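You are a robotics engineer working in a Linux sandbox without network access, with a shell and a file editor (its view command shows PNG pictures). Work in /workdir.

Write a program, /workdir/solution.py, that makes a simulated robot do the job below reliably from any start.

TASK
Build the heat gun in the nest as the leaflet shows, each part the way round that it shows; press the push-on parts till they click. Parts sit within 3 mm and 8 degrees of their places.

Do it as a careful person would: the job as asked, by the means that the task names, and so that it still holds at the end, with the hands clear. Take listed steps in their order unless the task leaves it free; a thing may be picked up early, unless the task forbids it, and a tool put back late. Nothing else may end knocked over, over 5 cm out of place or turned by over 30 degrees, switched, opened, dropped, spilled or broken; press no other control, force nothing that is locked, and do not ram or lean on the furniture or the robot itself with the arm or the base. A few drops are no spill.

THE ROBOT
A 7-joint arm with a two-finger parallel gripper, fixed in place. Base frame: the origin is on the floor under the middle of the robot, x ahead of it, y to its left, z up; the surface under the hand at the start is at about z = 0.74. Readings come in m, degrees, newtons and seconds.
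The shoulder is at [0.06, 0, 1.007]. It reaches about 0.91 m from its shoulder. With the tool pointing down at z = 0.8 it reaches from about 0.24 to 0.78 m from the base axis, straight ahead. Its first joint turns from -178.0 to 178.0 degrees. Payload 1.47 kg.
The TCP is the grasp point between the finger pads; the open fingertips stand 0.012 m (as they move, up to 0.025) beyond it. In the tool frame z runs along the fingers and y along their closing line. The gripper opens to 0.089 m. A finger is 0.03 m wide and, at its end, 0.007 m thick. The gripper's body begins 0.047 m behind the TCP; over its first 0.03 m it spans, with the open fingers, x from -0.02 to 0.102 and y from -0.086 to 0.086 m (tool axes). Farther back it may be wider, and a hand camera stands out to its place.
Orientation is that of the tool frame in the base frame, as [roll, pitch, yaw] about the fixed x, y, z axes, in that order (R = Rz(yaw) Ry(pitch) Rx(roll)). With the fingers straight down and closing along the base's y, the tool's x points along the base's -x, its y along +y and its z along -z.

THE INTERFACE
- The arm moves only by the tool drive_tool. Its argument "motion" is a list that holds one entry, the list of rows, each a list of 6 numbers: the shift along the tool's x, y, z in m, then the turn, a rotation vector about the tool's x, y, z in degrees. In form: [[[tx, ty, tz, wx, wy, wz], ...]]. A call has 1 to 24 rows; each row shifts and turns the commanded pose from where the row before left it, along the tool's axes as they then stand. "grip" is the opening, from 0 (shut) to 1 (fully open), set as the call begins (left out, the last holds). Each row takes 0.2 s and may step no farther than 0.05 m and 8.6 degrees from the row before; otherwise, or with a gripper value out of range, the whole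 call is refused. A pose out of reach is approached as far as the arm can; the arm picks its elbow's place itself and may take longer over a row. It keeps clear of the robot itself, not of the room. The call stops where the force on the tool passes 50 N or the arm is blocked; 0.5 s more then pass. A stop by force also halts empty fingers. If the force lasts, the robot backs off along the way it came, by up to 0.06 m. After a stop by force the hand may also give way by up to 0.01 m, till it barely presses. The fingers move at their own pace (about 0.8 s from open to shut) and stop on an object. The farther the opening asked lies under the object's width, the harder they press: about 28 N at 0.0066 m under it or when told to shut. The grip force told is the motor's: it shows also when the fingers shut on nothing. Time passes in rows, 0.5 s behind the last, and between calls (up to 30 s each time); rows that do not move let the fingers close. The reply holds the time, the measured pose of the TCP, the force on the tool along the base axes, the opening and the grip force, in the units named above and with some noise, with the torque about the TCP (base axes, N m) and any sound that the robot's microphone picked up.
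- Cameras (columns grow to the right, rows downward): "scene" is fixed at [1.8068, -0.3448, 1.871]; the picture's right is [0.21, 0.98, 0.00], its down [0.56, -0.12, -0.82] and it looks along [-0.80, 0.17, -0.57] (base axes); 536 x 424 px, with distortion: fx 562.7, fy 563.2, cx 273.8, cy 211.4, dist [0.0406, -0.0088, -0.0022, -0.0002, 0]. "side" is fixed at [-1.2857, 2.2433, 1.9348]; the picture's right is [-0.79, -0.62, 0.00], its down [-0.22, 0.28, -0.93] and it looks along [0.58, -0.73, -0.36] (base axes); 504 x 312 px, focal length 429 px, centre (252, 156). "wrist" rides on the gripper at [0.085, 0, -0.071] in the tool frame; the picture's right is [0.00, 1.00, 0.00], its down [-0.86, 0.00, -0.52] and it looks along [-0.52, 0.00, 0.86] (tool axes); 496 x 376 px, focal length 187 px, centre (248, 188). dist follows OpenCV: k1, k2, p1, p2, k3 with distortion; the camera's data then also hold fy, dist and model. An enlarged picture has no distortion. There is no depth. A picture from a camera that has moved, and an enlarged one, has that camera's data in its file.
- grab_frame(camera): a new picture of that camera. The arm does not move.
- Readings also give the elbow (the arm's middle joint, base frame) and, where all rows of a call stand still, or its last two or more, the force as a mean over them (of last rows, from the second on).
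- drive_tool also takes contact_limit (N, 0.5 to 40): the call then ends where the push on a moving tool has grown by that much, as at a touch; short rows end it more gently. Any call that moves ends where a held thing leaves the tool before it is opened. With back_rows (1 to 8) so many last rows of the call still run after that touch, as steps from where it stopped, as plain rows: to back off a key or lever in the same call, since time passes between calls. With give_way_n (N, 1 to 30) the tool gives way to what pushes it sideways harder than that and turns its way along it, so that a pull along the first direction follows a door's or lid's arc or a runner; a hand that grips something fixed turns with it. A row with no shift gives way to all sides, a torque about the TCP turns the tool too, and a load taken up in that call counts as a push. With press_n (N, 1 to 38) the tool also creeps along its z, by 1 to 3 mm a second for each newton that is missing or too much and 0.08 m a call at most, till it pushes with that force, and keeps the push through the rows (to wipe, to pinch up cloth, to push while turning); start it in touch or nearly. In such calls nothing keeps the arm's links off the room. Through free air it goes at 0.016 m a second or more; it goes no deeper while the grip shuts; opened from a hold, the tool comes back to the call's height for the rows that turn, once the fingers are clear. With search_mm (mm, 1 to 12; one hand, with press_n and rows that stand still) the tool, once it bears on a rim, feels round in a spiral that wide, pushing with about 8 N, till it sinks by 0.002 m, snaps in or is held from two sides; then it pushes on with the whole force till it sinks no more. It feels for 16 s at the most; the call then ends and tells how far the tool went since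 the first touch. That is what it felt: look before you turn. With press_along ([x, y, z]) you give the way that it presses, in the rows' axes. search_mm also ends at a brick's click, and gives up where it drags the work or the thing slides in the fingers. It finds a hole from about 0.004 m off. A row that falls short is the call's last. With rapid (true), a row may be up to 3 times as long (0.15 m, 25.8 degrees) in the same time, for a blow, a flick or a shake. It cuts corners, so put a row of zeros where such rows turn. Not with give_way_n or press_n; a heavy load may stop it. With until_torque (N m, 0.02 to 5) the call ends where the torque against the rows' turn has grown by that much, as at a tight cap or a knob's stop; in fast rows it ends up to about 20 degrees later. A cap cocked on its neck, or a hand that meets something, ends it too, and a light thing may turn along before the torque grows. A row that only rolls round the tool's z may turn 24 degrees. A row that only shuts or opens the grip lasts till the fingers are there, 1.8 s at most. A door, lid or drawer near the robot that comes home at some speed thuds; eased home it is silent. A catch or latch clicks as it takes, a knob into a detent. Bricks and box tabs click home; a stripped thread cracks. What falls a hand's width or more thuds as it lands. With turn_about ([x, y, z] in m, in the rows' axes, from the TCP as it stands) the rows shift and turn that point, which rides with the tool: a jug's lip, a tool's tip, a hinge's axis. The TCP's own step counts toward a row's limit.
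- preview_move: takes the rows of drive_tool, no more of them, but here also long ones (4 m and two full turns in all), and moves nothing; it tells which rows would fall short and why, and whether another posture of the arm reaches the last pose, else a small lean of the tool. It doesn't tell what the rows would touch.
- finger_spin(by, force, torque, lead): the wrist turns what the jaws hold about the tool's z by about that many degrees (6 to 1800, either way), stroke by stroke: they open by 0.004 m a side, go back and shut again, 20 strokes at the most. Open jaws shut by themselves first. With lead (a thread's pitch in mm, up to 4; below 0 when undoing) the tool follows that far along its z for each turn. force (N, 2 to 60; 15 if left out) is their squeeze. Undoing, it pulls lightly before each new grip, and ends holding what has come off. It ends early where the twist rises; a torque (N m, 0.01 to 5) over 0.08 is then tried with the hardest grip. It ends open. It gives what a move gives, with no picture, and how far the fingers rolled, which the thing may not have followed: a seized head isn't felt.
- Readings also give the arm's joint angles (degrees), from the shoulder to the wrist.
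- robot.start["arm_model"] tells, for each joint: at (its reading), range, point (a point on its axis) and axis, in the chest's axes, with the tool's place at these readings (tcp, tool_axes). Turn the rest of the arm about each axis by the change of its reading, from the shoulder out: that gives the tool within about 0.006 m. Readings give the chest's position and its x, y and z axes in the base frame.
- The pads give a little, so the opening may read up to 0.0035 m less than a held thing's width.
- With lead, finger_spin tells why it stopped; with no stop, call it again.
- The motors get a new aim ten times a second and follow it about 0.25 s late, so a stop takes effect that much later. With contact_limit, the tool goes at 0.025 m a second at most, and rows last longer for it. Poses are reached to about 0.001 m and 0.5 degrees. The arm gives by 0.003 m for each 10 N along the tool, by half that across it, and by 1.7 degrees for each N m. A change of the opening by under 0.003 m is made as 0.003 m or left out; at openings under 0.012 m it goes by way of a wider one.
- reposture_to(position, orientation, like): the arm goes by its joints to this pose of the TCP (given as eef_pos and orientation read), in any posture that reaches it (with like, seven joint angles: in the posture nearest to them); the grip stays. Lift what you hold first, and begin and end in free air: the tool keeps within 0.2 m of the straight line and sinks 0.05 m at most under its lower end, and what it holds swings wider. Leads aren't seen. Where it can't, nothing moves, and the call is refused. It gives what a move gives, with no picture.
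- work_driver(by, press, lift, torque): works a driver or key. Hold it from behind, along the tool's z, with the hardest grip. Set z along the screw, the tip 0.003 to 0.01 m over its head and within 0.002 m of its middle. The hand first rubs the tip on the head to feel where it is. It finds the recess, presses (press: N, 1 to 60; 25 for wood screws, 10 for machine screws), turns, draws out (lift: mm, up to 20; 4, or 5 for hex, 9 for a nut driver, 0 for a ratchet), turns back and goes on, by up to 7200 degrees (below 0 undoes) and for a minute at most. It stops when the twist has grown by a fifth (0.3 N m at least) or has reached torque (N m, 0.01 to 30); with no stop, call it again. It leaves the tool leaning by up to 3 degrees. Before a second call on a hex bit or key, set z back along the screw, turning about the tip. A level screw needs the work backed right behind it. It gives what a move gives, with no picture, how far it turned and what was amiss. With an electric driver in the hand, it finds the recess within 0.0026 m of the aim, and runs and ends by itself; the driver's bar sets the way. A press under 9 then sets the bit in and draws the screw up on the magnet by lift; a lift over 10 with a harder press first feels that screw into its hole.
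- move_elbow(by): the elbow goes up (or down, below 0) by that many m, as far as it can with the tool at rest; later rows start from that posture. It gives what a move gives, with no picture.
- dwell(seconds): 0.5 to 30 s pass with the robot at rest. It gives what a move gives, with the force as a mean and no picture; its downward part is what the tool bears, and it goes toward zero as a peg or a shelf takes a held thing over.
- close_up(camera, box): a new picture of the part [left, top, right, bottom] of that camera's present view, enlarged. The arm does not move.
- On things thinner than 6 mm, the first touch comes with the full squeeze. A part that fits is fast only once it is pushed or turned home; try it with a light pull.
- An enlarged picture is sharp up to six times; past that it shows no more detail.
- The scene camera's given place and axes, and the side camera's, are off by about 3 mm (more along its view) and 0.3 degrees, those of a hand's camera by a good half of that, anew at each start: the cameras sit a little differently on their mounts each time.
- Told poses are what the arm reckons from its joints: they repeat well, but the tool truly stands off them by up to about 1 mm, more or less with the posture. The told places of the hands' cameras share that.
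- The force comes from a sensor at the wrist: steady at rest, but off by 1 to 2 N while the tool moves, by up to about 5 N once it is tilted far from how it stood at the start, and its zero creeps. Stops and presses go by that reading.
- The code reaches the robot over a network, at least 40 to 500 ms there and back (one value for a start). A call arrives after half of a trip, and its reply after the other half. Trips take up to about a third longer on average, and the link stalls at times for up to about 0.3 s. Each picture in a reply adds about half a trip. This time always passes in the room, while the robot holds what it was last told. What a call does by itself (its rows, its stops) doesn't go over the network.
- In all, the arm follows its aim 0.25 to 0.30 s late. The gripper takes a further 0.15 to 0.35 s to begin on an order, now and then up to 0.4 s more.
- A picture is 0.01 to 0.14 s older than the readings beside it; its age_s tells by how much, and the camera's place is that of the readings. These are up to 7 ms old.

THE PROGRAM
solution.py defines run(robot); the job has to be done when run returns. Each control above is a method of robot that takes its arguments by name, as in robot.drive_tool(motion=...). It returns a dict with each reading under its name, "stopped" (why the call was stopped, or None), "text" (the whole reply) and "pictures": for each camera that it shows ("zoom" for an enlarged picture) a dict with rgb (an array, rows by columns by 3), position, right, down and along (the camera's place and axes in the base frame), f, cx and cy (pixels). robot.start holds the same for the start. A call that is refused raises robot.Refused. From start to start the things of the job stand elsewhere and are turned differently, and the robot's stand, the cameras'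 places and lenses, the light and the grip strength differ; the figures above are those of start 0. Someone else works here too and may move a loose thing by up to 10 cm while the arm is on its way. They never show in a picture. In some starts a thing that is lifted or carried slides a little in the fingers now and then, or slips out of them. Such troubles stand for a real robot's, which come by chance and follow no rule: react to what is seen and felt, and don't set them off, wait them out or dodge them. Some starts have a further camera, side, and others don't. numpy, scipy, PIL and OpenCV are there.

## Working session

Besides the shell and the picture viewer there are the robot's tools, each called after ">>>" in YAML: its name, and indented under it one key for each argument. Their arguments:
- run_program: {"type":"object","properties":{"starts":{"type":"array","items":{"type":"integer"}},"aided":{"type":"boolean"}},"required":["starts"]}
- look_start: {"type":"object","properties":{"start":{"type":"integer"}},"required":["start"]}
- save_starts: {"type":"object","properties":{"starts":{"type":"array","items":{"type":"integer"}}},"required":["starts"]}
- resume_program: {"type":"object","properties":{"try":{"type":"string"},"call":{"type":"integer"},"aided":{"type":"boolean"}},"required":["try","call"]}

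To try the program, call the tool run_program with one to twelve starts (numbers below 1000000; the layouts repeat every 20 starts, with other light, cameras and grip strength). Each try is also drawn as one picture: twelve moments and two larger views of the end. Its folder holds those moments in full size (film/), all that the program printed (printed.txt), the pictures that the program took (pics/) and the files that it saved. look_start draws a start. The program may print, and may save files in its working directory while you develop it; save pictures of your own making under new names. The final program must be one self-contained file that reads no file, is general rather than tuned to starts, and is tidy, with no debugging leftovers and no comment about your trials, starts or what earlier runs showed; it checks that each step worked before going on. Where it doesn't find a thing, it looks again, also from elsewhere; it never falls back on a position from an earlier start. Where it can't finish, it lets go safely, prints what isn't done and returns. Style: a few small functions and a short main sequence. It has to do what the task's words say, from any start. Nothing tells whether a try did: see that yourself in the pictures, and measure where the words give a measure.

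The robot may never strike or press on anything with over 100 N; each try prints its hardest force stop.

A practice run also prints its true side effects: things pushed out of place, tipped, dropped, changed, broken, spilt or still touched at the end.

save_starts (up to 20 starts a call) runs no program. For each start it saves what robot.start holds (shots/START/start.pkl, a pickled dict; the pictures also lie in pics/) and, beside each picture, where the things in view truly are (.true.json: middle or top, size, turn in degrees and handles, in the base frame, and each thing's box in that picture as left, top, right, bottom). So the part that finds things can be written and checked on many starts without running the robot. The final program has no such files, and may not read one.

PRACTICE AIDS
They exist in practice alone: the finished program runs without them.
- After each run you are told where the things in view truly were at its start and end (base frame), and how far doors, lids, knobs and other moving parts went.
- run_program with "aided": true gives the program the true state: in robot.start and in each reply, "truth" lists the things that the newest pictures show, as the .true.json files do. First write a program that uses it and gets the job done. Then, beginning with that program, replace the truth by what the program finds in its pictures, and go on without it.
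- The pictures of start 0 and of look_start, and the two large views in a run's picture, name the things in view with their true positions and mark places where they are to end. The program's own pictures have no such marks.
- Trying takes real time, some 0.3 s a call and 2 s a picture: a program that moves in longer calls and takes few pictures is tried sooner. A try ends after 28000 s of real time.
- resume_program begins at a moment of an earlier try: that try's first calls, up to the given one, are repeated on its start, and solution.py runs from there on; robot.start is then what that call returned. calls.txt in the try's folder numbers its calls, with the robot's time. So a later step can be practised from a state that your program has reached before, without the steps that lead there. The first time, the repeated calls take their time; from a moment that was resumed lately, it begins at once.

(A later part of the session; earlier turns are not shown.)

```bash
cd /workdir && cat src/f_finding.py
```

```text
# ---------------------------------------------------------------- finding things

TILES = (310, 270), (530, 330), (760, 360)
HEADROOM = 108
SURE = 0.36


class Bench:
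    """The table, what is known of the things on it, and the ways to look at them."""

    def __init__(self, arm):
        self.arm, self.table, self.top = arm, 740, None
        self.leaflet, self.nest, self.rack = fixtures()
        self.parts = gun_parts()
        self.things = {thing.name: thing for thing in [self.leaflet, self.nest, self.rack, *self.parts]}

    def known(self, *but):
        """Shapes and poses of all that has been found and is not in the hand."""
        return [(thing.shape, thing.pose) for thing in self.things.values() if thing.pose is not None and thing not in (self.arm.load, *but)]

    def shift(self, thing, T):
        """Gives a thing a new pose; the parts that are seated on it follow."""
        for part in self.parts:
            if part.seated and part.base == thing.name:
                self.shift(part, T @ inv(thing.pose) @ part.pose)
        thing.pose = T

    def seat(self, part):
        """The part's place on its base, as that stands now."""
        base = self.things[part.base]
        return base.pose @ inv(base.seat) @ part.seat

    def relief(self, place, *but):
        return Relief(place, self.table, self.known(*but))

    def bulk(self):
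        """Points on the hand and on what it holds, in the tool's frame."""
        load = [apply(self.arm.held, self.arm.load.shape.corners)] if self.arm.load else []
        return np.concatenate([hand(self.arm.gap), *load])

    def raised(self, tool):
        """The pose, lifted till it clears all that lies on the table."""
        return pose(z=max(0, self.table + HEADROOM - apply(tool, self.bulk())[:, 2].min())) @ tool

    def leaflet_room(self, tool):
        if self.leaflet.pose is None:
            return np.inf
        planes = self.leaflet.shape.faces[-1] @ inv(self.leaflet.pose)
        return (apply(tool, self.bulk()) @ planes[:, :3].T + planes[:, 3]).max(1).min()

    def route(self, goal, farthest):
        """Poses that lead up, round the shoulder at no more than a distance, and down to the goal."""
        shoulder, ends = self.arm.shoulder, []
        for tool, lean_and_twist in (self.arm.tool, self.arm.twist_posture()), (goal, posture(goal, self.arm.shoulder)):
            arm = self.raised(tool)[:3, 3] - shoulder
            ends.append(np.r_[min(norm(arm[:2]), farthest), bearing(arm), arm[2], lean_and_twist])
        change = np.abs(ends[1] - ends[0])
        count = int(max(norm(change[:3] * [1, 10, 1]) / 36, (change[1] + norm(change[3:])) / 7.2)) + 2
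        arc = [self.raised(from_posture(shoulder + apply(pose(rz=azimuth), [r, 0, z]), rest, shoulder))
               for r, azimuth, z, *rest in np.linspace(*ends, count)]
        keys = [self.arm.aim, self.raised(self.arm.aim), *arc, self.raised(goal), goal]
        return [T for a, b in zip(keys, keys[1:]) for T in between(a, b, 40)]

    def travel(self, goal, gap=None):
        options = {"grip": min(1, float(gap) / FULL_GAP)} if gap else {}
        routes = [self.route(goal, farthest) for farthest in (900, 600, 520, 440)]
        if not self.arm.follow(max(routes, key=lambda route: min(25, *map(self.leaflet_room, route))), **options):
            raise Trouble("the arm was stopped on its way")

    def straighten(self):
        """Unwinds the arm, high over the table, if it has wound up."""
        if abs(self.arm.reply["joint angles"][2]) > 50:
            out = unit((self.arm.tool[:3, 3] - self.arm.shoulder) * [1, 1, 0])
            self.travel(from_posture(np.r_[(self.arm.shoulder + 400 * out)[:2], self.table + 300], (0, 0, 0), self.arm.shoulder))
            self.arm.unwind()

    def overlook(self, point, twists=(0, 60, -60, 120, -120), height=200):
        """Brings the camera over a point of the table."""
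        def cost(tool):
            return strain(self.raised(tool), self.arm.shoulder) + max(0, 30 - self.leaflet_room(self.raised(tool)))
        tools = [from_posture(np.r_[point[:2], self.table], (0, lean, twist), self.arm.shoulder) for lean in (0, 15, -15, -30) for twist in twists]
        tools = [pose(*height * unit(Z - aslant * tool[:3, 2])) @ tool @ pose(*-CAMERA) for tool in tools for aslant in (0, 9)]
        self.travel(self.raised(min(tools, key=cost)), FULL_GAP)

    def scan(self, shift=0):
        """Wide views and enlarged tiles of the whole table."""
        views = []
        for azimuth in np.arange(90, -91, -30) * np.sign(bearing(self.arm.tool[:3, 3] - self.arm.shoulder) + 0.1) + shift:
            station = pose(*self.arm.shoulder[:2], self.table, rz=azimuth)
            self.travel(station @ pose(580, 0, 430, ry=-25) @ DOWN @ pose(*-CAMERA), FULL_GAP)
            views.append([self.arm.view(), *[self.arm.view(apply(station, r * X), size) for r, size in TILES]])
        wide, tiles = [row[0] for row in views], [tile for row in views for tile in row[1:]]
        self.arm.wood = wood_colour(tiles)
        for view in wide + tiles:
            view.wood = self.arm.wood
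        self.top = table_top(tiles, self.table)
        return wide, tiles

    def on_table(self, point, margin=0):
        column, row = np.clip(apply(inv(GROUND), point)[:2], 0, np.array(self.top.shape[::-1]) - 1).astype(int)
        return grown(self.top, -margin - 1)[row, column]

    def free_spots(self, part):
        """Places on the table with room around them, the handiest first."""
        taken = ~self.top.astype(bool) * np.uint8(1)
        for shape, T in self.known(part):
            cv2.fillConvexPoly(taken, cv2.convexHull(apply(inv(GROUND) @ T, shape.corners)[:, :2].astype(np.int32)), 1)
        room = cv2.distanceTransform(1 - taken, cv2.DIST_L2, 5)[::5, ::5].T.ravel() * GROUND[0, 0]
        spots = apply(pose(z=self.table) @ GROUND, grid(range(0, taken.shape[1], 5), range(0, taken.shape[0], 5)))
        merit = (np.minimum(room, part.shape.radius + 60) - 0.15 * np.abs(norm((spots - self.arm.shoulder)[:, :2], axis=1) - 420)
                 - 0.03 * norm(spots - part.centre, axis=1))
        merit[room < 0.7 * part.shape.radius + 20] = -np.inf
        while merit.max() > -np.inf:
            yield spots[merit.argmax()]
            merit[norm(spots - spots[merit.argmax()], axis=1) < 100] = -np.inf

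    def spots(self, views):
        """Where the views show something on the table that is not known yet."""
        return patches(unknown_cells(views, self.table, self.known()), self.table)

    def find_large(self, thing, wide, tiles):
        """Looks for a large thing around the patches of its colour."""
        found = []
        for spot, _ in patches(ground(tiles, self.table, self.known(), thing.colour) & self.top, self.table)[:4]:
            view = min(wide, key=lambda view: norm(view.eye - spot))
            rough, first = recognise(thing, view, thing.rests[:1], spot, 0.9 * thing.shape.radius, self.known())
            if rough is not None and self.on_table(apply(rough, thing.shape.centre)):
                for reach in 5, 10:
                    T, score = fit(thing.shape, rough, [tile for tile in tiles if tile.shows(thing.shape, rough)] or [view], FLAT, reach, self.known())
                    found.append((T, 0.3 * first + 0.7 * score))
        T, score = max(found, key=lambda entry: entry[1], default=(None, 0))
        thing.pose = T if score > SURE else None

    def find_rack(self, wide, tiles):
        """Looks for the rack with the parts that it holds."""
        load = [solid for name, place in RACK_PLACES.items() for solid in placed(place, *self.things[name].shape.solids)]
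        full = Thing("full rack", "brown", Shape(self.rack.shape.solids[0], *load, bulk=self.rack.shape.solids[1:], step=2.5))
        self.find_large(full, wide, tiles)
        if full.pose is not None:
            self.rack.pose = full.pose
            for name, place in RACK_PLACES.items():
                self.things[name].pose = full.pose @ place

    def calibrate(self):
        """Measures the nest, the table's height and the camera's mount."""
        views, finger_views = [], []
        for twist in 120, 40, -40, -120:
            self.overlook(self.nest.centre, [twist], 230)
            views += [self.arm.view(apply(self.nest.pose, point), 130) for point in ([25, 0, -25], [139, 0, -25], [60, -155, -25])]
            finger_views.append(self.arm.view(self.arm.tool[:3, 3], 90))
        self.nest.pose, self.arm.mount = calibrate(self.nest.shape, self.nest.pose, views, finger_views)
        self.table = self.nest.pose[2, 3] - NEST_HEIGHT

    def identify(self, spots, every_rest):
        """Looks closely at each spot and shares the spots out among the missing parts."""
        missing = [part for part in self.parts if part.pose is None]
        found = []
        for spot, radius in sorted(spots, key=lambda entry: bearing(entry[0])):
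            self.overlook(spot)
            view = self.arm.view(spot, 2 * radius + 70)
            if any(norm(other - spot) < radius + 15 for other, _ in self.spots([view])):
                found.append([recognise(part, view, part.rests[:None if every_rest or part.origin is not None else 1], spot, radius + 10, self.known())
                              for part in missing])
        if found:
            for i, j in zip(*linear_sum_assignment([[score ** 2 for _, score in row] for row in found], maximize=True)):
                if found[i][j][1] > SURE:
                    missing[j].pose = found[i][j][0]

    def look_around(self, part, hint):
        """Looks for a missing part at and around a pose."""
        middle = apply(hint, part.shape.centre)
        self.overlook(middle, height=200 + part.shape.radius)
        close, wide = self.arm.view(middle, 2 * part.shape.radius + 70), self.arm.view(middle, 2 * part.shape.radius + 240)
        T, score = search(part, close, [about(middle, pose(rz=yaw)) @ hint for yaw in range(-30, 31, 6)], 25, self.known())
        if score > 1.3 * SURE:
            part.pose = T
        elif part.shape.radius > 100:
            self.find_large(part, [wide], [wide])
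        else:
            self.identify(self.spots([wide]), every_rest=True)

    def find_again(self, part, hints):
        """Looks for a part near the poses where it was last known, and else all over the table."""
        was, part.pose = part.pose, None
        try:
            for hint in was, *hints:
                if part.pose is None:
                    self.look_around(part, hint)
            if part.pose is None:
                self.survey()
        finally:
            found, part.pose = part.pose, was
        part.seated = part.seated and norm(apply(found, part.shape.centre) - part.centre) < 12
        self.shift(part, found)

    def survey(self):
        """Finds whatever is missing, looking again from other places if need be."""
        for attempt, shift in enumerate((0, 15, -8)):
            wide, tiles = self.scan(shift)
            for thing in self.leaflet, self.nest, self.things["lower half"], self.things["upper half"]:
                if thing.pose is None:
                    self.find_large(thing, wide, tiles)
            if self.rack.pose is None:
                self.find_rack(wide, tiles)
            if self.leaflet.pose is not None and self.nest.pose is not None:
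                if np.allclose(self.arm.mount, pose()):
                    self.calibrate()
                self.identify(self.spots(tiles), every_rest=attempt > 1)
            missing = [name for name, thing in self.things.items() if thing.pose is None]
            if not missing:
                return
        raise Hopeless("not found: " + ", ".join(missing))
```

```bash
cd /workdir && cat src/g_building.py
```

```text
# ---------------------------------------------------------------- building

SEARCH = [(0, 0), (0.8, 0), (-0.8, 0), (0, 0.7), (0, -0.7), (1.6, 0), (-1.6, 0), (1.1, 1.2), (-1.1, 1.2), (-1.1, -1.2), (1.1, -1.2)]


def measure_hold(bench):
    """Measures how the load sits in the fingers, and tells how far it has moved in them. Most likely it slides up or down."""
    arm, part = bench.arm, bench.arm.load
    view = arm.view(apply(arm.tool @ arm.held, part.shape.centre), 2 * part.shape.radius + 15)
    tool = view.fingers[1]
    upright = tool @ swing(Z, -tool[2, :3] * [1, 0, 1])
    T, _ = locate(part.shape, tool @ arm.held, [view], (0.35, 0.2, 0.9, 0.5, 2, 0.5), (2, 0.5, 5, 1, 10, 1), bench.known(), upright)
    arm.held, before = inv(tool) @ T, arm.held
    return norm((arm.held - before) @ np.r_[part.shape.centre, 1])


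def sight(bench, thing, goal, point, size, gap=None, sides=(0,)):
    """Measures a thing from overhead, on the way to a pose of the load (or of the bare tool), and again from there."""
    arm, views = bench.arm, []
    for side in sides:
        tool = goal @ inv(arm.held)
        aside = bench.raised(pose(*side * tool[:3, 1] - 75 * unit(tool[:3, 0] * [1, 1, 0])) @ tool)
        bench.travel(aside if strain(aside, arm.shoulder) < np.inf and bench.leaflet_room(aside) > 15 else bench.raised(tool), gap)
        views.append(arm.view(point, size))
    if arm.load:
        measure_hold(bench)
    bench.travel(goal @ inv(arm.held))
    if len(sides) == 1:
        views.append(arm.view(point, size))
    guess, slack, loose = thing.pose, (3, 3, 1, 0.5, 0.5, 5), (8, 8, 1, 0.5, 0.5, 10)
    if thing.seated and thing.name.endswith("half"):
        x, y, _, _, _, yaw = unpose(inv(bench.nest.pose) @ guess)
        guess, slack, loose = bench.nest.pose @ pose(x, y, rz=yaw), (1.5, 1.5, 0.4, 0.25, 0.25, 1), (5, 5, 2, 2, 2, 3)
    elif thing.seated:
        slack, loose = (1.5, 1.5, 1, 1, 1, 1), (5,) * 6
    T, _ = locate(thing.shape, guess, views, slack, loose, bench.known(), bench.nest.pose)
    if max(match(view, thing.shape, T, bench.known()) for view in (views if thing.seated else views[-1:])) < 0.8 * SURE:
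        raise Lost(thing)
    return T


def take(bench, part, move):
    """Looks at the part once more, and takes it up as planned."""
    arm, part.pose = bench.arm, move.source
    gap = open_gap(move.width, move.spread)
    rise = apply(part.pose, part.shape.corners)[:, 2].max() - apply(part.pose @ move.grasp, hand(gap))[:, 2].min()
    part.pose = sight(bench, part, pose(z=rise + 12) @ part.pose @ move.grasp, part.centre, 2 * part.shape.radius + 15, gap)
    tool = part.pose @ move.grasp
    arm.settle(pose(z=rise + 2) @ tool, Z)
    arm.line(tool, 3, contact_limit=6)
    if norm(arm.tool[:3, 3] - tool[:3, 3]) > 2.5:
        raise Trouble("the fingers met something")
    x, _, z, _, ry, _ = unpose(inv(arm.tool) @ tool)
    arm.grip(0)
    if not -4 < arm.gap - move.width < 1.5:
        raise Trouble("the grip missed")
    arm.load, arm.held = part, pose(x, 0, z, 0, ry, 0) @ inv(move.grasp)
    part.origin, part.seated, part.clicked = part.pose, False, False


def let_go(bench, spread):
    arm, part = bench.arm, bench.arm.load
    part.pose, arm.load, arm.held = arm.tool @ arm.held, None, pose()
    arm.grip(open_gap(arm.gap, spread))


def lay_down(bench, goal):
    """Stands the load on the table or in the rack."""
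    arm, part = bench.arm, bench.arm.load
    bench.travel(pose(z=35) @ goal @ inv(arm.held))
    measure_hold(bench)
    tool = goal @ inv(arm.held)
    for limit in 2.5, 5:
        if arm.tool[2, 3] > tool[2, 3] + 2:
            arm.line(pose(z=-1.5) @ tool, 3, contact_limit=limit)
    let_go(bench, 5.5)
    part.pose = goal


def way_in(bench, part):
    return bench.nest.pose[:3, :3] @ (-Z if part.push is None else part.push)


def entry(bench, part, turn, back):
    """The tool's pose that holds the load so far before its seat."""
    return pose(*-back * way_in(bench, part)) @ bench.seat(part) @ turn @ inv(bench.arm.held)


def line_up(bench, part, turn):
    """Brings the load over the place where it enters, and measures its base and the hold there."""
    arm, base, way = bench.arm, bench.things[part.base], way_in(bench, part)
    above = pose(z=6 if way[2] < -0.5 else 45) @ entry(bench, part, turn, part.depth + 2) @ arm.held
    if part.base == "heater":
        seen = sight(bench, base, above, apply(base.pose, 105 * Z), 75, sides=(60, -60))
    elif part.name == "upper half":
        bench.travel(above @ inv(arm.held))
        seen = base.pose
    else:
        seen = sight(bench, base, above, apply(bench.seat(part), part.shape.centre) + 12 * way, max(120 if part.push is None else 75, 2 * part.shape.radius))
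    bench.shift(base, seen)
    measure_hold(bench)


def lack(bench, part, turn):
    """How far the load still has to go to its seat."""
    return way_in(bench, part) @ (entry(bench, part, turn, 0) - bench.arm.tool)[:3, 3]


def offsets(bench, part):
    """Small shifts across the way in, to be tried in turn: first along the line of sight, where the eye is least sure."""
    way = way_in(bench, part)
    side = unit(np.cross(way, bench.arm.tool[:3, :3] @ (apply(bench.arm.held, part.shape.centre) - CAMERA)))
    return [pose(*a * np.cross(side, way) + b * side) for a, b in SEARCH]


def press_on(bench, part):
    """Presses the load onto its seat. True if it has clicked, or rests there and needs a harder push than the grip can give."""
    arm, large = bench.arm, part.name == "upper half"
    with suppress(Lost):
        arm.press_home(way_in(bench, part), (10, 18) if large else (10, 20, 30, 38))
        return arm.clicked or large or part.push[2] and measure_hold(bench) > 1.5
    return True


def insert(bench, part, turn, short):
    """Brings the load to `short` of its seat, or presses it on; where it catches, tries again a little aside."""
    arm, way = bench.arm, way_in(bench, part)
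    for aside in offsets(bench, part):
        arm.settle(aside @ entry(bench, part, turn, part.depth + 2), way)
        arm.line(aside @ entry(bench, part, turn, short - 0.7), 1.5, contact_limit=5)
        if part.push is None and lack(bench, part, turn) < max(short + 2.5, 5.5):
            return
        if part.push is not None and lack(bench, part, turn) < min(7.5, 0.3 * part.depth + 3.5):
            if press_on(bench, part):
                return
        arm.line(aside @ entry(bench, part, turn, part.depth + 3), 3)
        measure_hold(bench)
    raise Trouble(f"the {part.name} does not go in")


def follow_motor(bench):
    """Measures how far the motor, and with it the housing, has been pushed along."""
    motor = bench.things["motor"]
    view = bench.arm.view(motor.centre, 70)
    T, _ = locate(motor.shape, motor.pose, [view], (3, 1, 0.2, 0.1, 0.1, 1), (8, 1.5, 0.2, 0.1, 0.1, 2), bench.known(), bench.nest.pose)
    bench.shift(bench.things["lower half"], T @ inv(motor.pose) @ bench.things["lower half"].pose)


def thread_wheel(bench, wheel, turn):
    """Slides the wheel onto the shaft. The light housing gives way rather than pushes back, so the eye tells how far it is on."""
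    arm, way = bench.arm, way_in(bench, wheel)
    for aside in offsets(bench, wheel):
        arm.line(entry(bench, wheel, turn, wheel.depth + 3), 3)
        follow_motor(bench)
        measure_hold(bench)
        aside, rest = pose(z=0.3) @ aside, wheel.depth + 1
        arm.settle(aside @ entry(bench, wheel, turn, rest), way)
        for attempt in range(5):
            start, goal = (aside @ entry(bench, wheel, turn, back) for back in (rest, max(rest - 6, 1)))
            stir = 1.1 * (attempt == 1 and rest > wheel.depth - 3)
            rows = between(start, goal, 0.8 - 0.45 * stir)
            arm.follow([pose(*stir * (np.cos(0.7 * i) * Z + np.sin(0.7 * i) * np.cross(way, Z))) @ T for i, T in enumerate(rows)], contact_limit=3)
            follow_motor(bench)
            rest, before = lack(bench, wheel, turn), rest
            if rest < 2.8:
                return
            if attempt and rest > before - 1.5:
                break
        arm.line(aside @ entry(bench, wheel, turn, wheel.depth + 3), 2)
        line_up(bench, wheel, turn)
    raise Trouble("the wheel does not go on")


def squeeze_wheel(bench):
    """Presses the wheel home with one finger on its hub and the other behind the vane ring."""
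    arm, housing = bench.arm, bench.things["lower half"]
    grasp = min([pose(63.7, 0, 21.2, ry=-10) @ pose(rz=side) @ DOWN for side in (90, -90)], key=lambda T: strain(housing.pose @ T, arm.shoulder))
    bench.shift(housing, sight(bench, housing, housing.pose @ grasp @ pose(z=-35), apply(housing.pose, [70, 0, 0]), 130, 78.8))
    for along in 0, -1.2, 1.2:
        tool = housing.pose @ pose(along) @ grasp
        arm.settle(tool @ pose(z=-28), Z)
        arm.line(tool, 2, contact_limit=5)
        if arm.tool[2, 3] < tool[2, 3] + 4:
            arm.grip(0)
            arm.press_home(housing.pose[:3, 0], (4, 10, 18, 26, 34))
            arm.grip(78.8)
            break
    arm.line(arm.aim @ pose(z=-30), 3)
    true_up(bench, housing)


def press_down(bench, part):
    """Presses a part home with the shut fingertips."""
    arm, top = bench.arm, apply(part.pose, (95, 0, 29) if part.name == "upper half" else part.shape.middle * 2)
    tool = from_posture(top + finger_tip(0) * Z, (0, 0, 0), arm.shoulder)
    bench.travel(pose(z=15) @ tool, 0.1)
    arm.line(pose(z=-3) @ tool, 1.5, contact_limit=5)
    arm.press_home(-Z, (20, 30, 38))


def true_up(bench, half):
    """Slides the housing back to its place in the nest if it has been pushed out of it."""
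    def move_housing(T):
        bench.shift(housing, T)
        bench.shift(half, T)

    arm, housing = bench.arm, bench.things["lower half"]
    grasp = min([pose(43, 0, -6, rz=side) @ DOWN @ pose(z=-finger_tip(58)) for side in (0, 180)], key=lambda T: strain(bench.nest.pose @ T, arm.shoulder))
    for allowed in 1, 1.2, 1.5, 2.2:
        move_housing(sight(bench, half, pose(z=45) @ half.pose @ grasp, apply(half.pose, [70, -20, 0]), 170, 72))
        x, y, z, _, _, yaw = unpose(inv(bench.nest.pose) @ housing.pose)
        if max(abs(x), abs(y), abs(y + 3 * yaw), z - 1) < allowed:
            return
        arm.line(housing.pose @ grasp, 4, contact_limit=6)
        arm.grip(55)
        arm.line(bench.nest.pose @ grasp, 1, contact_limit=8)
        arm.grip(66)
        move_housing(bench.nest.pose)
    raise Trouble("the housing does not sit in the nest")


def plan_seating(bench, part):
    goal, way = bench.seat(part), way_in(bench, part)
    path = [-back * way for back in (part.depth / 2, part.depth + 2)] if abs(way[2]) < 0.5 else []
    return plan_move(part, [goal @ T for T in part.alike], bench.relief(part.centre, part), bench.relief(goal[:3, 3], part),
                     bench.arm.shoulder, path, 6 * (part.push is None))


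def plan_turning(bench, part):
    """A move that lays the part on a free spot, as nearly the way up that it is built in as can be."""
    here = bench.relief(part.centre, part)
    for rest in sorted(part.rests, key=lambda rest: min(angle(rest[2, :3], (part.seat @ T)[2, :3]) for T in part.alike)):
        for spot in islice(bench.free_spots(part), 2):
            goals = [pose(*spot, rz=yaw) @ pose(*-apply(rest, part.shape.centre)[:2]) @ rest for yaw in range(0, 360, 30)]
            move = plan_move(part, goals, here, bench.relief(spot, part), bench.arm.shoulder)
            if move:
                return move
    raise Trouble(f"the {part.name} can't be taken up")


def build_in(bench, part):
    """Carries a part to its seat, or, if no grasp allows that, lays it down another way up."""
    if part.name == "upper half" and norm(part.centre - bench.nest.centre) > 120:
        true_up(bench, bench.things[part.base])
    arm, move = bench.arm, plan_seating(bench, part)
    if move is None:
        move = plan_turning(bench, part)
        take(bench, part, move)
        lay_down(bench, move.goal)
        return
    take(bench, part, move)
    turn, arm.clicked = inv(bench.seat(part)) @ move.goal, False
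    line_up(bench, part, turn)
    if part.name == "fan wheel":
        thread_wheel(bench, part, turn)
    else:
        insert(bench, part, turn, move.short)
    let_go(bench, 2.2)
    part.pose, part.seated, part.clicked = bench.seat(part), True, arm.clicked


def drive_home(bench, part):
    """Presses a push-on part that has not clicked yet."""
    try:
        if part.name == "fan wheel":
            squeeze_wheel(bench)
        else:
            press_down(bench, part)
    finally:
        part.clicked = bench.arm.clicked


def check_seat(bench, part):
    """Looks whether a part sits in its place; if not, it counts as loose again."""
    if part.name.endswith("half") and part.done:
        return true_up(bench, part)
    tool, seat = from_posture(part.centre, (0, 0, bench.arm.twist_posture()[2].clip(-150, 150)), bench.arm.shoulder), bench.seat(part)
    tool[2, 3] = bench.nest.pose[2, 3] + 80
    T = sight(bench, part, tool, part.centre, 2 * part.shape.radius + 15, FULL_GAP)
    off = norm(apply(T, part.shape.centre) - apply(seat, part.shape.centre))
    tilt = angle(T[:3, 2], seat[:3, 2]) if part.turns == ROUND else norm(unpose(inv(T) @ seat)[3:])
    if off > 3 + 4 * part.clicked or tilt > 8 + 4 * part.clicked or not (part.done or part.name == "fan wheel"):
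        part.pose, part.seated = T, False


def recover(bench, trouble, part):
    """Frees the hand after a mishap, and finds again what was lost."""
    arm, lost = bench.arm, getattr(trouble, "thing", part)
    hints = []
    if arm.load is lost and isinstance(trouble, Lost):
        hints = [lost.origin]
        let_go(bench, 0)
    elif arm.load:
        lay_down(bench, arm.load.origin)
    else:
        arm.grip(open_gap(arm.gap, 2.2))
    arm.line(bench.raised(arm.aim))
    bench.find_again(lost, hints)


def fit_part(bench, part):
    """Builds a part in unless it is in already, checks it, and starts over after a mishap."""
    trouble = None
    for _ in range(9):
        try:
            if trouble:
                recover(bench, trouble, part)
            trouble = None
            bench.straighten()
            if not part.seated:
                build_in(bench, part)
            if part.seated and not part.done:
                drive_home(bench, part)
            if part.seated:
                check_seat(bench, part)
            if part.done:
                return
        except Trouble as mishap:
            trouble = mishap
    raise Hopeless(f"the {part.name} could not be fitted")


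def stand_clear(bench):
    """Puts down whatever is in the hand, and lifts the hand away."""
    arm = bench.arm
    with suppress(Trouble):
        if arm.load:
            lay_down(bench, arm.load.origin)
    with suppress(Trouble):
        if arm.load:
            arm.line(pose(z=-300) @ arm.aim, 5, contact_limit=4)
            let_go(bench, 5)
        arm.line(pose(z=40) @ bench.raised(arm.aim))


def run(robot):
    bench = Bench(Arm(robot))
    inner, outer = bench.parts[:12], bench.parts[12:]
    try:
        bench.survey()
        for part in 2 * inner + 2 * outer:  # each second round looks the work over
            fit_part(bench, part)
    except (Hopeless, Trouble) as reason:
        print(f"Stopped: {reason}. Not fitted:", ", ".join(part.name for part in bench.parts if not part.done))
    stand_clear(bench)
```

>>> run_program:
  starts: [4,6,7,0]

```text
start 4: the program ran to its end; ended at 1506 s after 711 calls; force stops 0; side effects: none; picture: runs/035_start4/film.png
truly, at the start (base frame, m): lower housing half middle [0.386, -0.117, 0.758], turned -82.0 degrees; air grille middle [0.586, -0.314, 0.774], turned -16.0 degrees; vane ring middle [0.573, -0.356, 0.774], turned -19.0 degrees; heater cartridge middle [0.654, -0.318, 0.772], turned -23.0 degrees; fan motor middle [0.557, -0.164, 0.767], turned 13.0 degrees; ceramic cutout middle [0.608, 0.223, 0.754], turned -21.0 degrees; trigger switch middle [0.419, 0.266, 0.754], turned -111.0 degrees; speed board middle [0.369, 0.393, 0.754], turned 36.0 degrees; block capacitor middle [0.304, 0.382, 0.754], turned 77.0 degrees; mains inlet middle [0.671, 0.065, 0.755], turned 12.0 degrees; trigger middle [0.272, 0.079, 0.751], turned -138.0 degrees; fan wheel middle [0.562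, -0.091, 0.748], turned 94.0 degrees; upper housing half middle [0.528, 0.417, 0.759], turned 171.0 degrees; heat shield middle [0.606, -0.25, 0.778], turned -107.0 degrees; spot nozzle middle [0.484, -0.436, 0.755], turned 1.0 degrees; grip pad middle [0.366, -0.292, 0.745], turned -57.0 degrees
truly, at the end (base frame, m): lower housing half middle [0.445, 0.105, 0.783], turned -90.0 degrees; air grille middle [0.515, 0.193, 0.793], turned -1.0 degrees; vane ring middle [0.515, 0.101, 0.793], turned 0.0 degrees; heater cartridge middle [0.515, 0.023, 0.794], turned 170.0 degrees; fan motor middle [0.515, 0.136, 0.793], turned 180.0 degrees; ceramic cutout middle [0.474, 0.114, 0.792], turned -106.0 degrees; trigger switch middle [0.451, 0.129, 0.792], turned -105.0 degrees; speed board middle [0.413, 0.13, 0.792], turned -105.0 degrees; block capacitor middle [0.384, 0.138, 0.792], turned 75.0 degrees; mains inlet middle [0.363, 0.144, 0.793], turned -105.0 degrees; trigger middle [0.444, 0.104, 0.793], turned -102.0 degrees; fan wheel middle [0.516, 0.16, 0.793], turned 180.0 degrees; upper housing half middle [0.445, 0.105, 0.813], turned -90.0 degrees; heat shield middle [0.516, 0.002, 0.793], turned 61.0 degrees; spot nozzle middle [0.516, -0.05, 0.792], turned 0.0 degrees; grip pad middle [0.428, 0.127, 0.819], turned 90.0 degrees

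start 6: the program ran to its end; ended at 1354 s after 638 calls; force stops 0; side effects: none; picture: runs/035_start6/film.png
truly, at the start (base frame, m): lower housing half middle [0.432, -0.264, 0.758], turned -90.0 degrees; air grille middle [0.602, -0.417, 0.774], turned -7.0 degrees; vane ring middle [0.595, -0.46, 0.774], turned -11.0 degrees; heater cartridge middle [0.67, -0.411, 0.772], turned -14.0 degrees; fan motor middle [0.385, -0.399, 0.767], turned 14.0 degrees; ceramic cutout middle [0.332, 0.237, 0.754], turned 76.0 degrees; trigger switch middle [0.489, 0.13, 0.754], turned 32.0 degrees; speed board middle [0.456, 0.19, 0.754], turned 149.0 degrees; block capacitor middle [0.529, 0.113, 0.754], turned 104.0 degrees; mains inlet middle [0.662, 0.035, 0.755], turned -26.0 degrees; trigger middle [0.482, 0.47, 0.751], turned -4.0 degrees; fan wheel middle [0.645, -0.569, 0.748], turned 159.0 degrees; upper housing half middle [0.661, 0.314, 0.759], turned -43.0 degrees; heat shield middle [0.613, -0.351, 0.778], turned -98.0 degrees; spot nozzle middle [0.469, -0.603, 0.755], turned -140.0 degrees; grip pad middle [0.478, -0.442, 0.745], turned -91.0 degrees
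truly, at the end (base frame, m): lower housing half middle [0.494, -0.045, 0.783], turned -90.0 degrees; trigger middle [0.493, -0.046, 0.793], turned -103.0 degrees; upper housing half middle [0.494, -0.045, 0.813], turned -90.0 degrees; heat shield middle [0.564, -0.148, 0.793], turned 65.0 degrees; spot nozzle middle [0.564, -0.201, 0.792], turned 0.0 degrees; grip pad middle [0.476, -0.023, 0.819], turned -90.0 degrees; heat knob middle [0.565, -0.026, 0.83], turned 145.0 degrees; leaflet middle [0.861, -0.078, 0.873], turned -80.0 degrees; parts rest middle [0.633, -0.406, 0.751], turned -99.0 degrees

start 7: the program ran to its end; ended at 1336 s after 614 calls; force stops 0; side effects: none; picture: runs/035_start7/film.png
truly, at the start (base frame, m): lower housing half middle [0.415, -0.279, 0.758], turned -86.0 degrees; air grille middle [0.624, -0.487, 0.774], turned -8.0 degrees; vane ring middle [0.617, -0.53, 0.774], turned -11.0 degrees; heater cartridge middle [0.692, -0.481, 0.772], turned -15.0 degrees; fan motor middle [0.6, -0.212, 0.767], turned -28.0 degrees; ceramic cutout middle [0.34, 0.017, 0.754], turned -11.0 degrees; trigger switch middle [0.697, 0.182, 0.754], turned -53.0 degrees; speed board middle [0.506, 0.104, 0.754], turned -177.0 degrees; block capacitor middle [0.424, 0.121, 0.754], turned -12.0 degrees; mains inlet middle [0.605, 0.172, 0.755], turned 1.0 degrees; trigger middle [0.68, 0.076, 0.751], turned 169.0 degrees; fan wheel middle [0.583, -0.289, 0.748], turned -73.0 degrees; upper housing half middle [0.505, 0.387, 0.759], turned -115.0 degrees; heat shield middle [0.635, -0.421, 0.778], turned -99.0 degrees; spot nozzle middle [0.682, -0.278, 0.755], turned 95.0 degrees; grip pad middle [0.325, -0.468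, 0.745], turned 47.0 degrees
truly, at the end (base frame, m): lower housing half middle [0.495, -0.045, 0.783], turned -90.0 degrees; air grille middle [0.565, 0.043, 0.793], turned -179.0 degrees; heater cartridge middle [0.565, -0.127, 0.794], turned 176.0 degrees; speed board middle [0.463, -0.019, 0.792], turned -105.0 degrees; trigger middle [0.494, -0.046, 0.793], turned -103.0 degrees; fan wheel middle [0.565, 0.011, 0.793], turned 0.0 degrees; upper housing half middle [0.495, -0.045, 0.813], turned -90.0 degrees; heat shield middle [0.565, -0.147, 0.793], turned 95.0 degrees; spot nozzle middle [0.565, -0.2, 0.792], turned 0.0 degrees; grip pad middle [0.477, -0.023, 0.819], turned 89.0 degrees; heat knob middle [0.565, -0.026, 0.83], turned -22.0 degrees; leaflet middle [0.851, -0.131, 0.873], turned -92.0 degrees

start 0: the program ran to its end; ended at 1448 s after 646 calls; force stops 0; side effects: none; picture: runs/035_start0/film.png
truly, at the start (base frame, m): lower housing half middle [0.522, -0.114, 0.758], turned 105.0 degrees; air grille middle [0.54, -0.386, 0.774], turned 5.0 degrees; vane ring middle [0.543, -0.43, 0.774], turned 2.0 degrees; heater cartridge middle [0.605, -0.365, 0.772], turned -2.0 degrees; fan motor middle [0.318, -0.278, 0.767], turned 133.0 degrees; ceramic cutout middle [0.484, 0.225, 0.754], turned 78.0 degrees; trigger switch middle [0.374, 0.495, 0.754], turned -2.0 degrees; speed board middle [0.299, 0.216, 0.754], turned 143.0 degrees; block capacitor middle [0.276, 0.432, 0.754], turned -7.0 degrees; mains inlet middle [0.441, 0.203, 0.755], turned 95.0 degrees; trigger middle [0.284, 0.05, 0.751], turned 57.0 degrees; fan wheel middle [0.318, -0.189, 0.748], turned -149.0 degrees; upper housing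 half middle [0.538, 0.389, 0.759], turned 109.0 degrees; heat shield middle [0.536, -0.319, 0.778], turned -86.0 degrees; spot nozzle middle [0.446, -0.515, 0.755], turned -49.0 degrees; grip pad middle [0.399, -0.367, 0.745], turned -49.0 degrees
truly, at the end (base frame, m): lower housing half middle [0.445, 0.054, 0.783], turned -90.0 degrees; heater cartridge middle [0.515, -0.027, 0.794], turned 171.0 degrees; trigger middle [0.443, 0.053, 0.793], turned -101.0 degrees; upper housing half middle [0.445, 0.054, 0.813], turned -90.0 degrees; heat shield middle [0.516, -0.048, 0.793], turned 104.0 degrees; spot nozzle middle [0.516, -0.101, 0.792], turned 0.0 degrees; grip pad middle [0.427, 0.076, 0.819], turned 90.0 degrees; heat knob middle [0.515, 0.074, 0.83], turned -127.0 degrees; leaflet middle [0.795, -0.025, 0.873], turned -87.0 degrees
```

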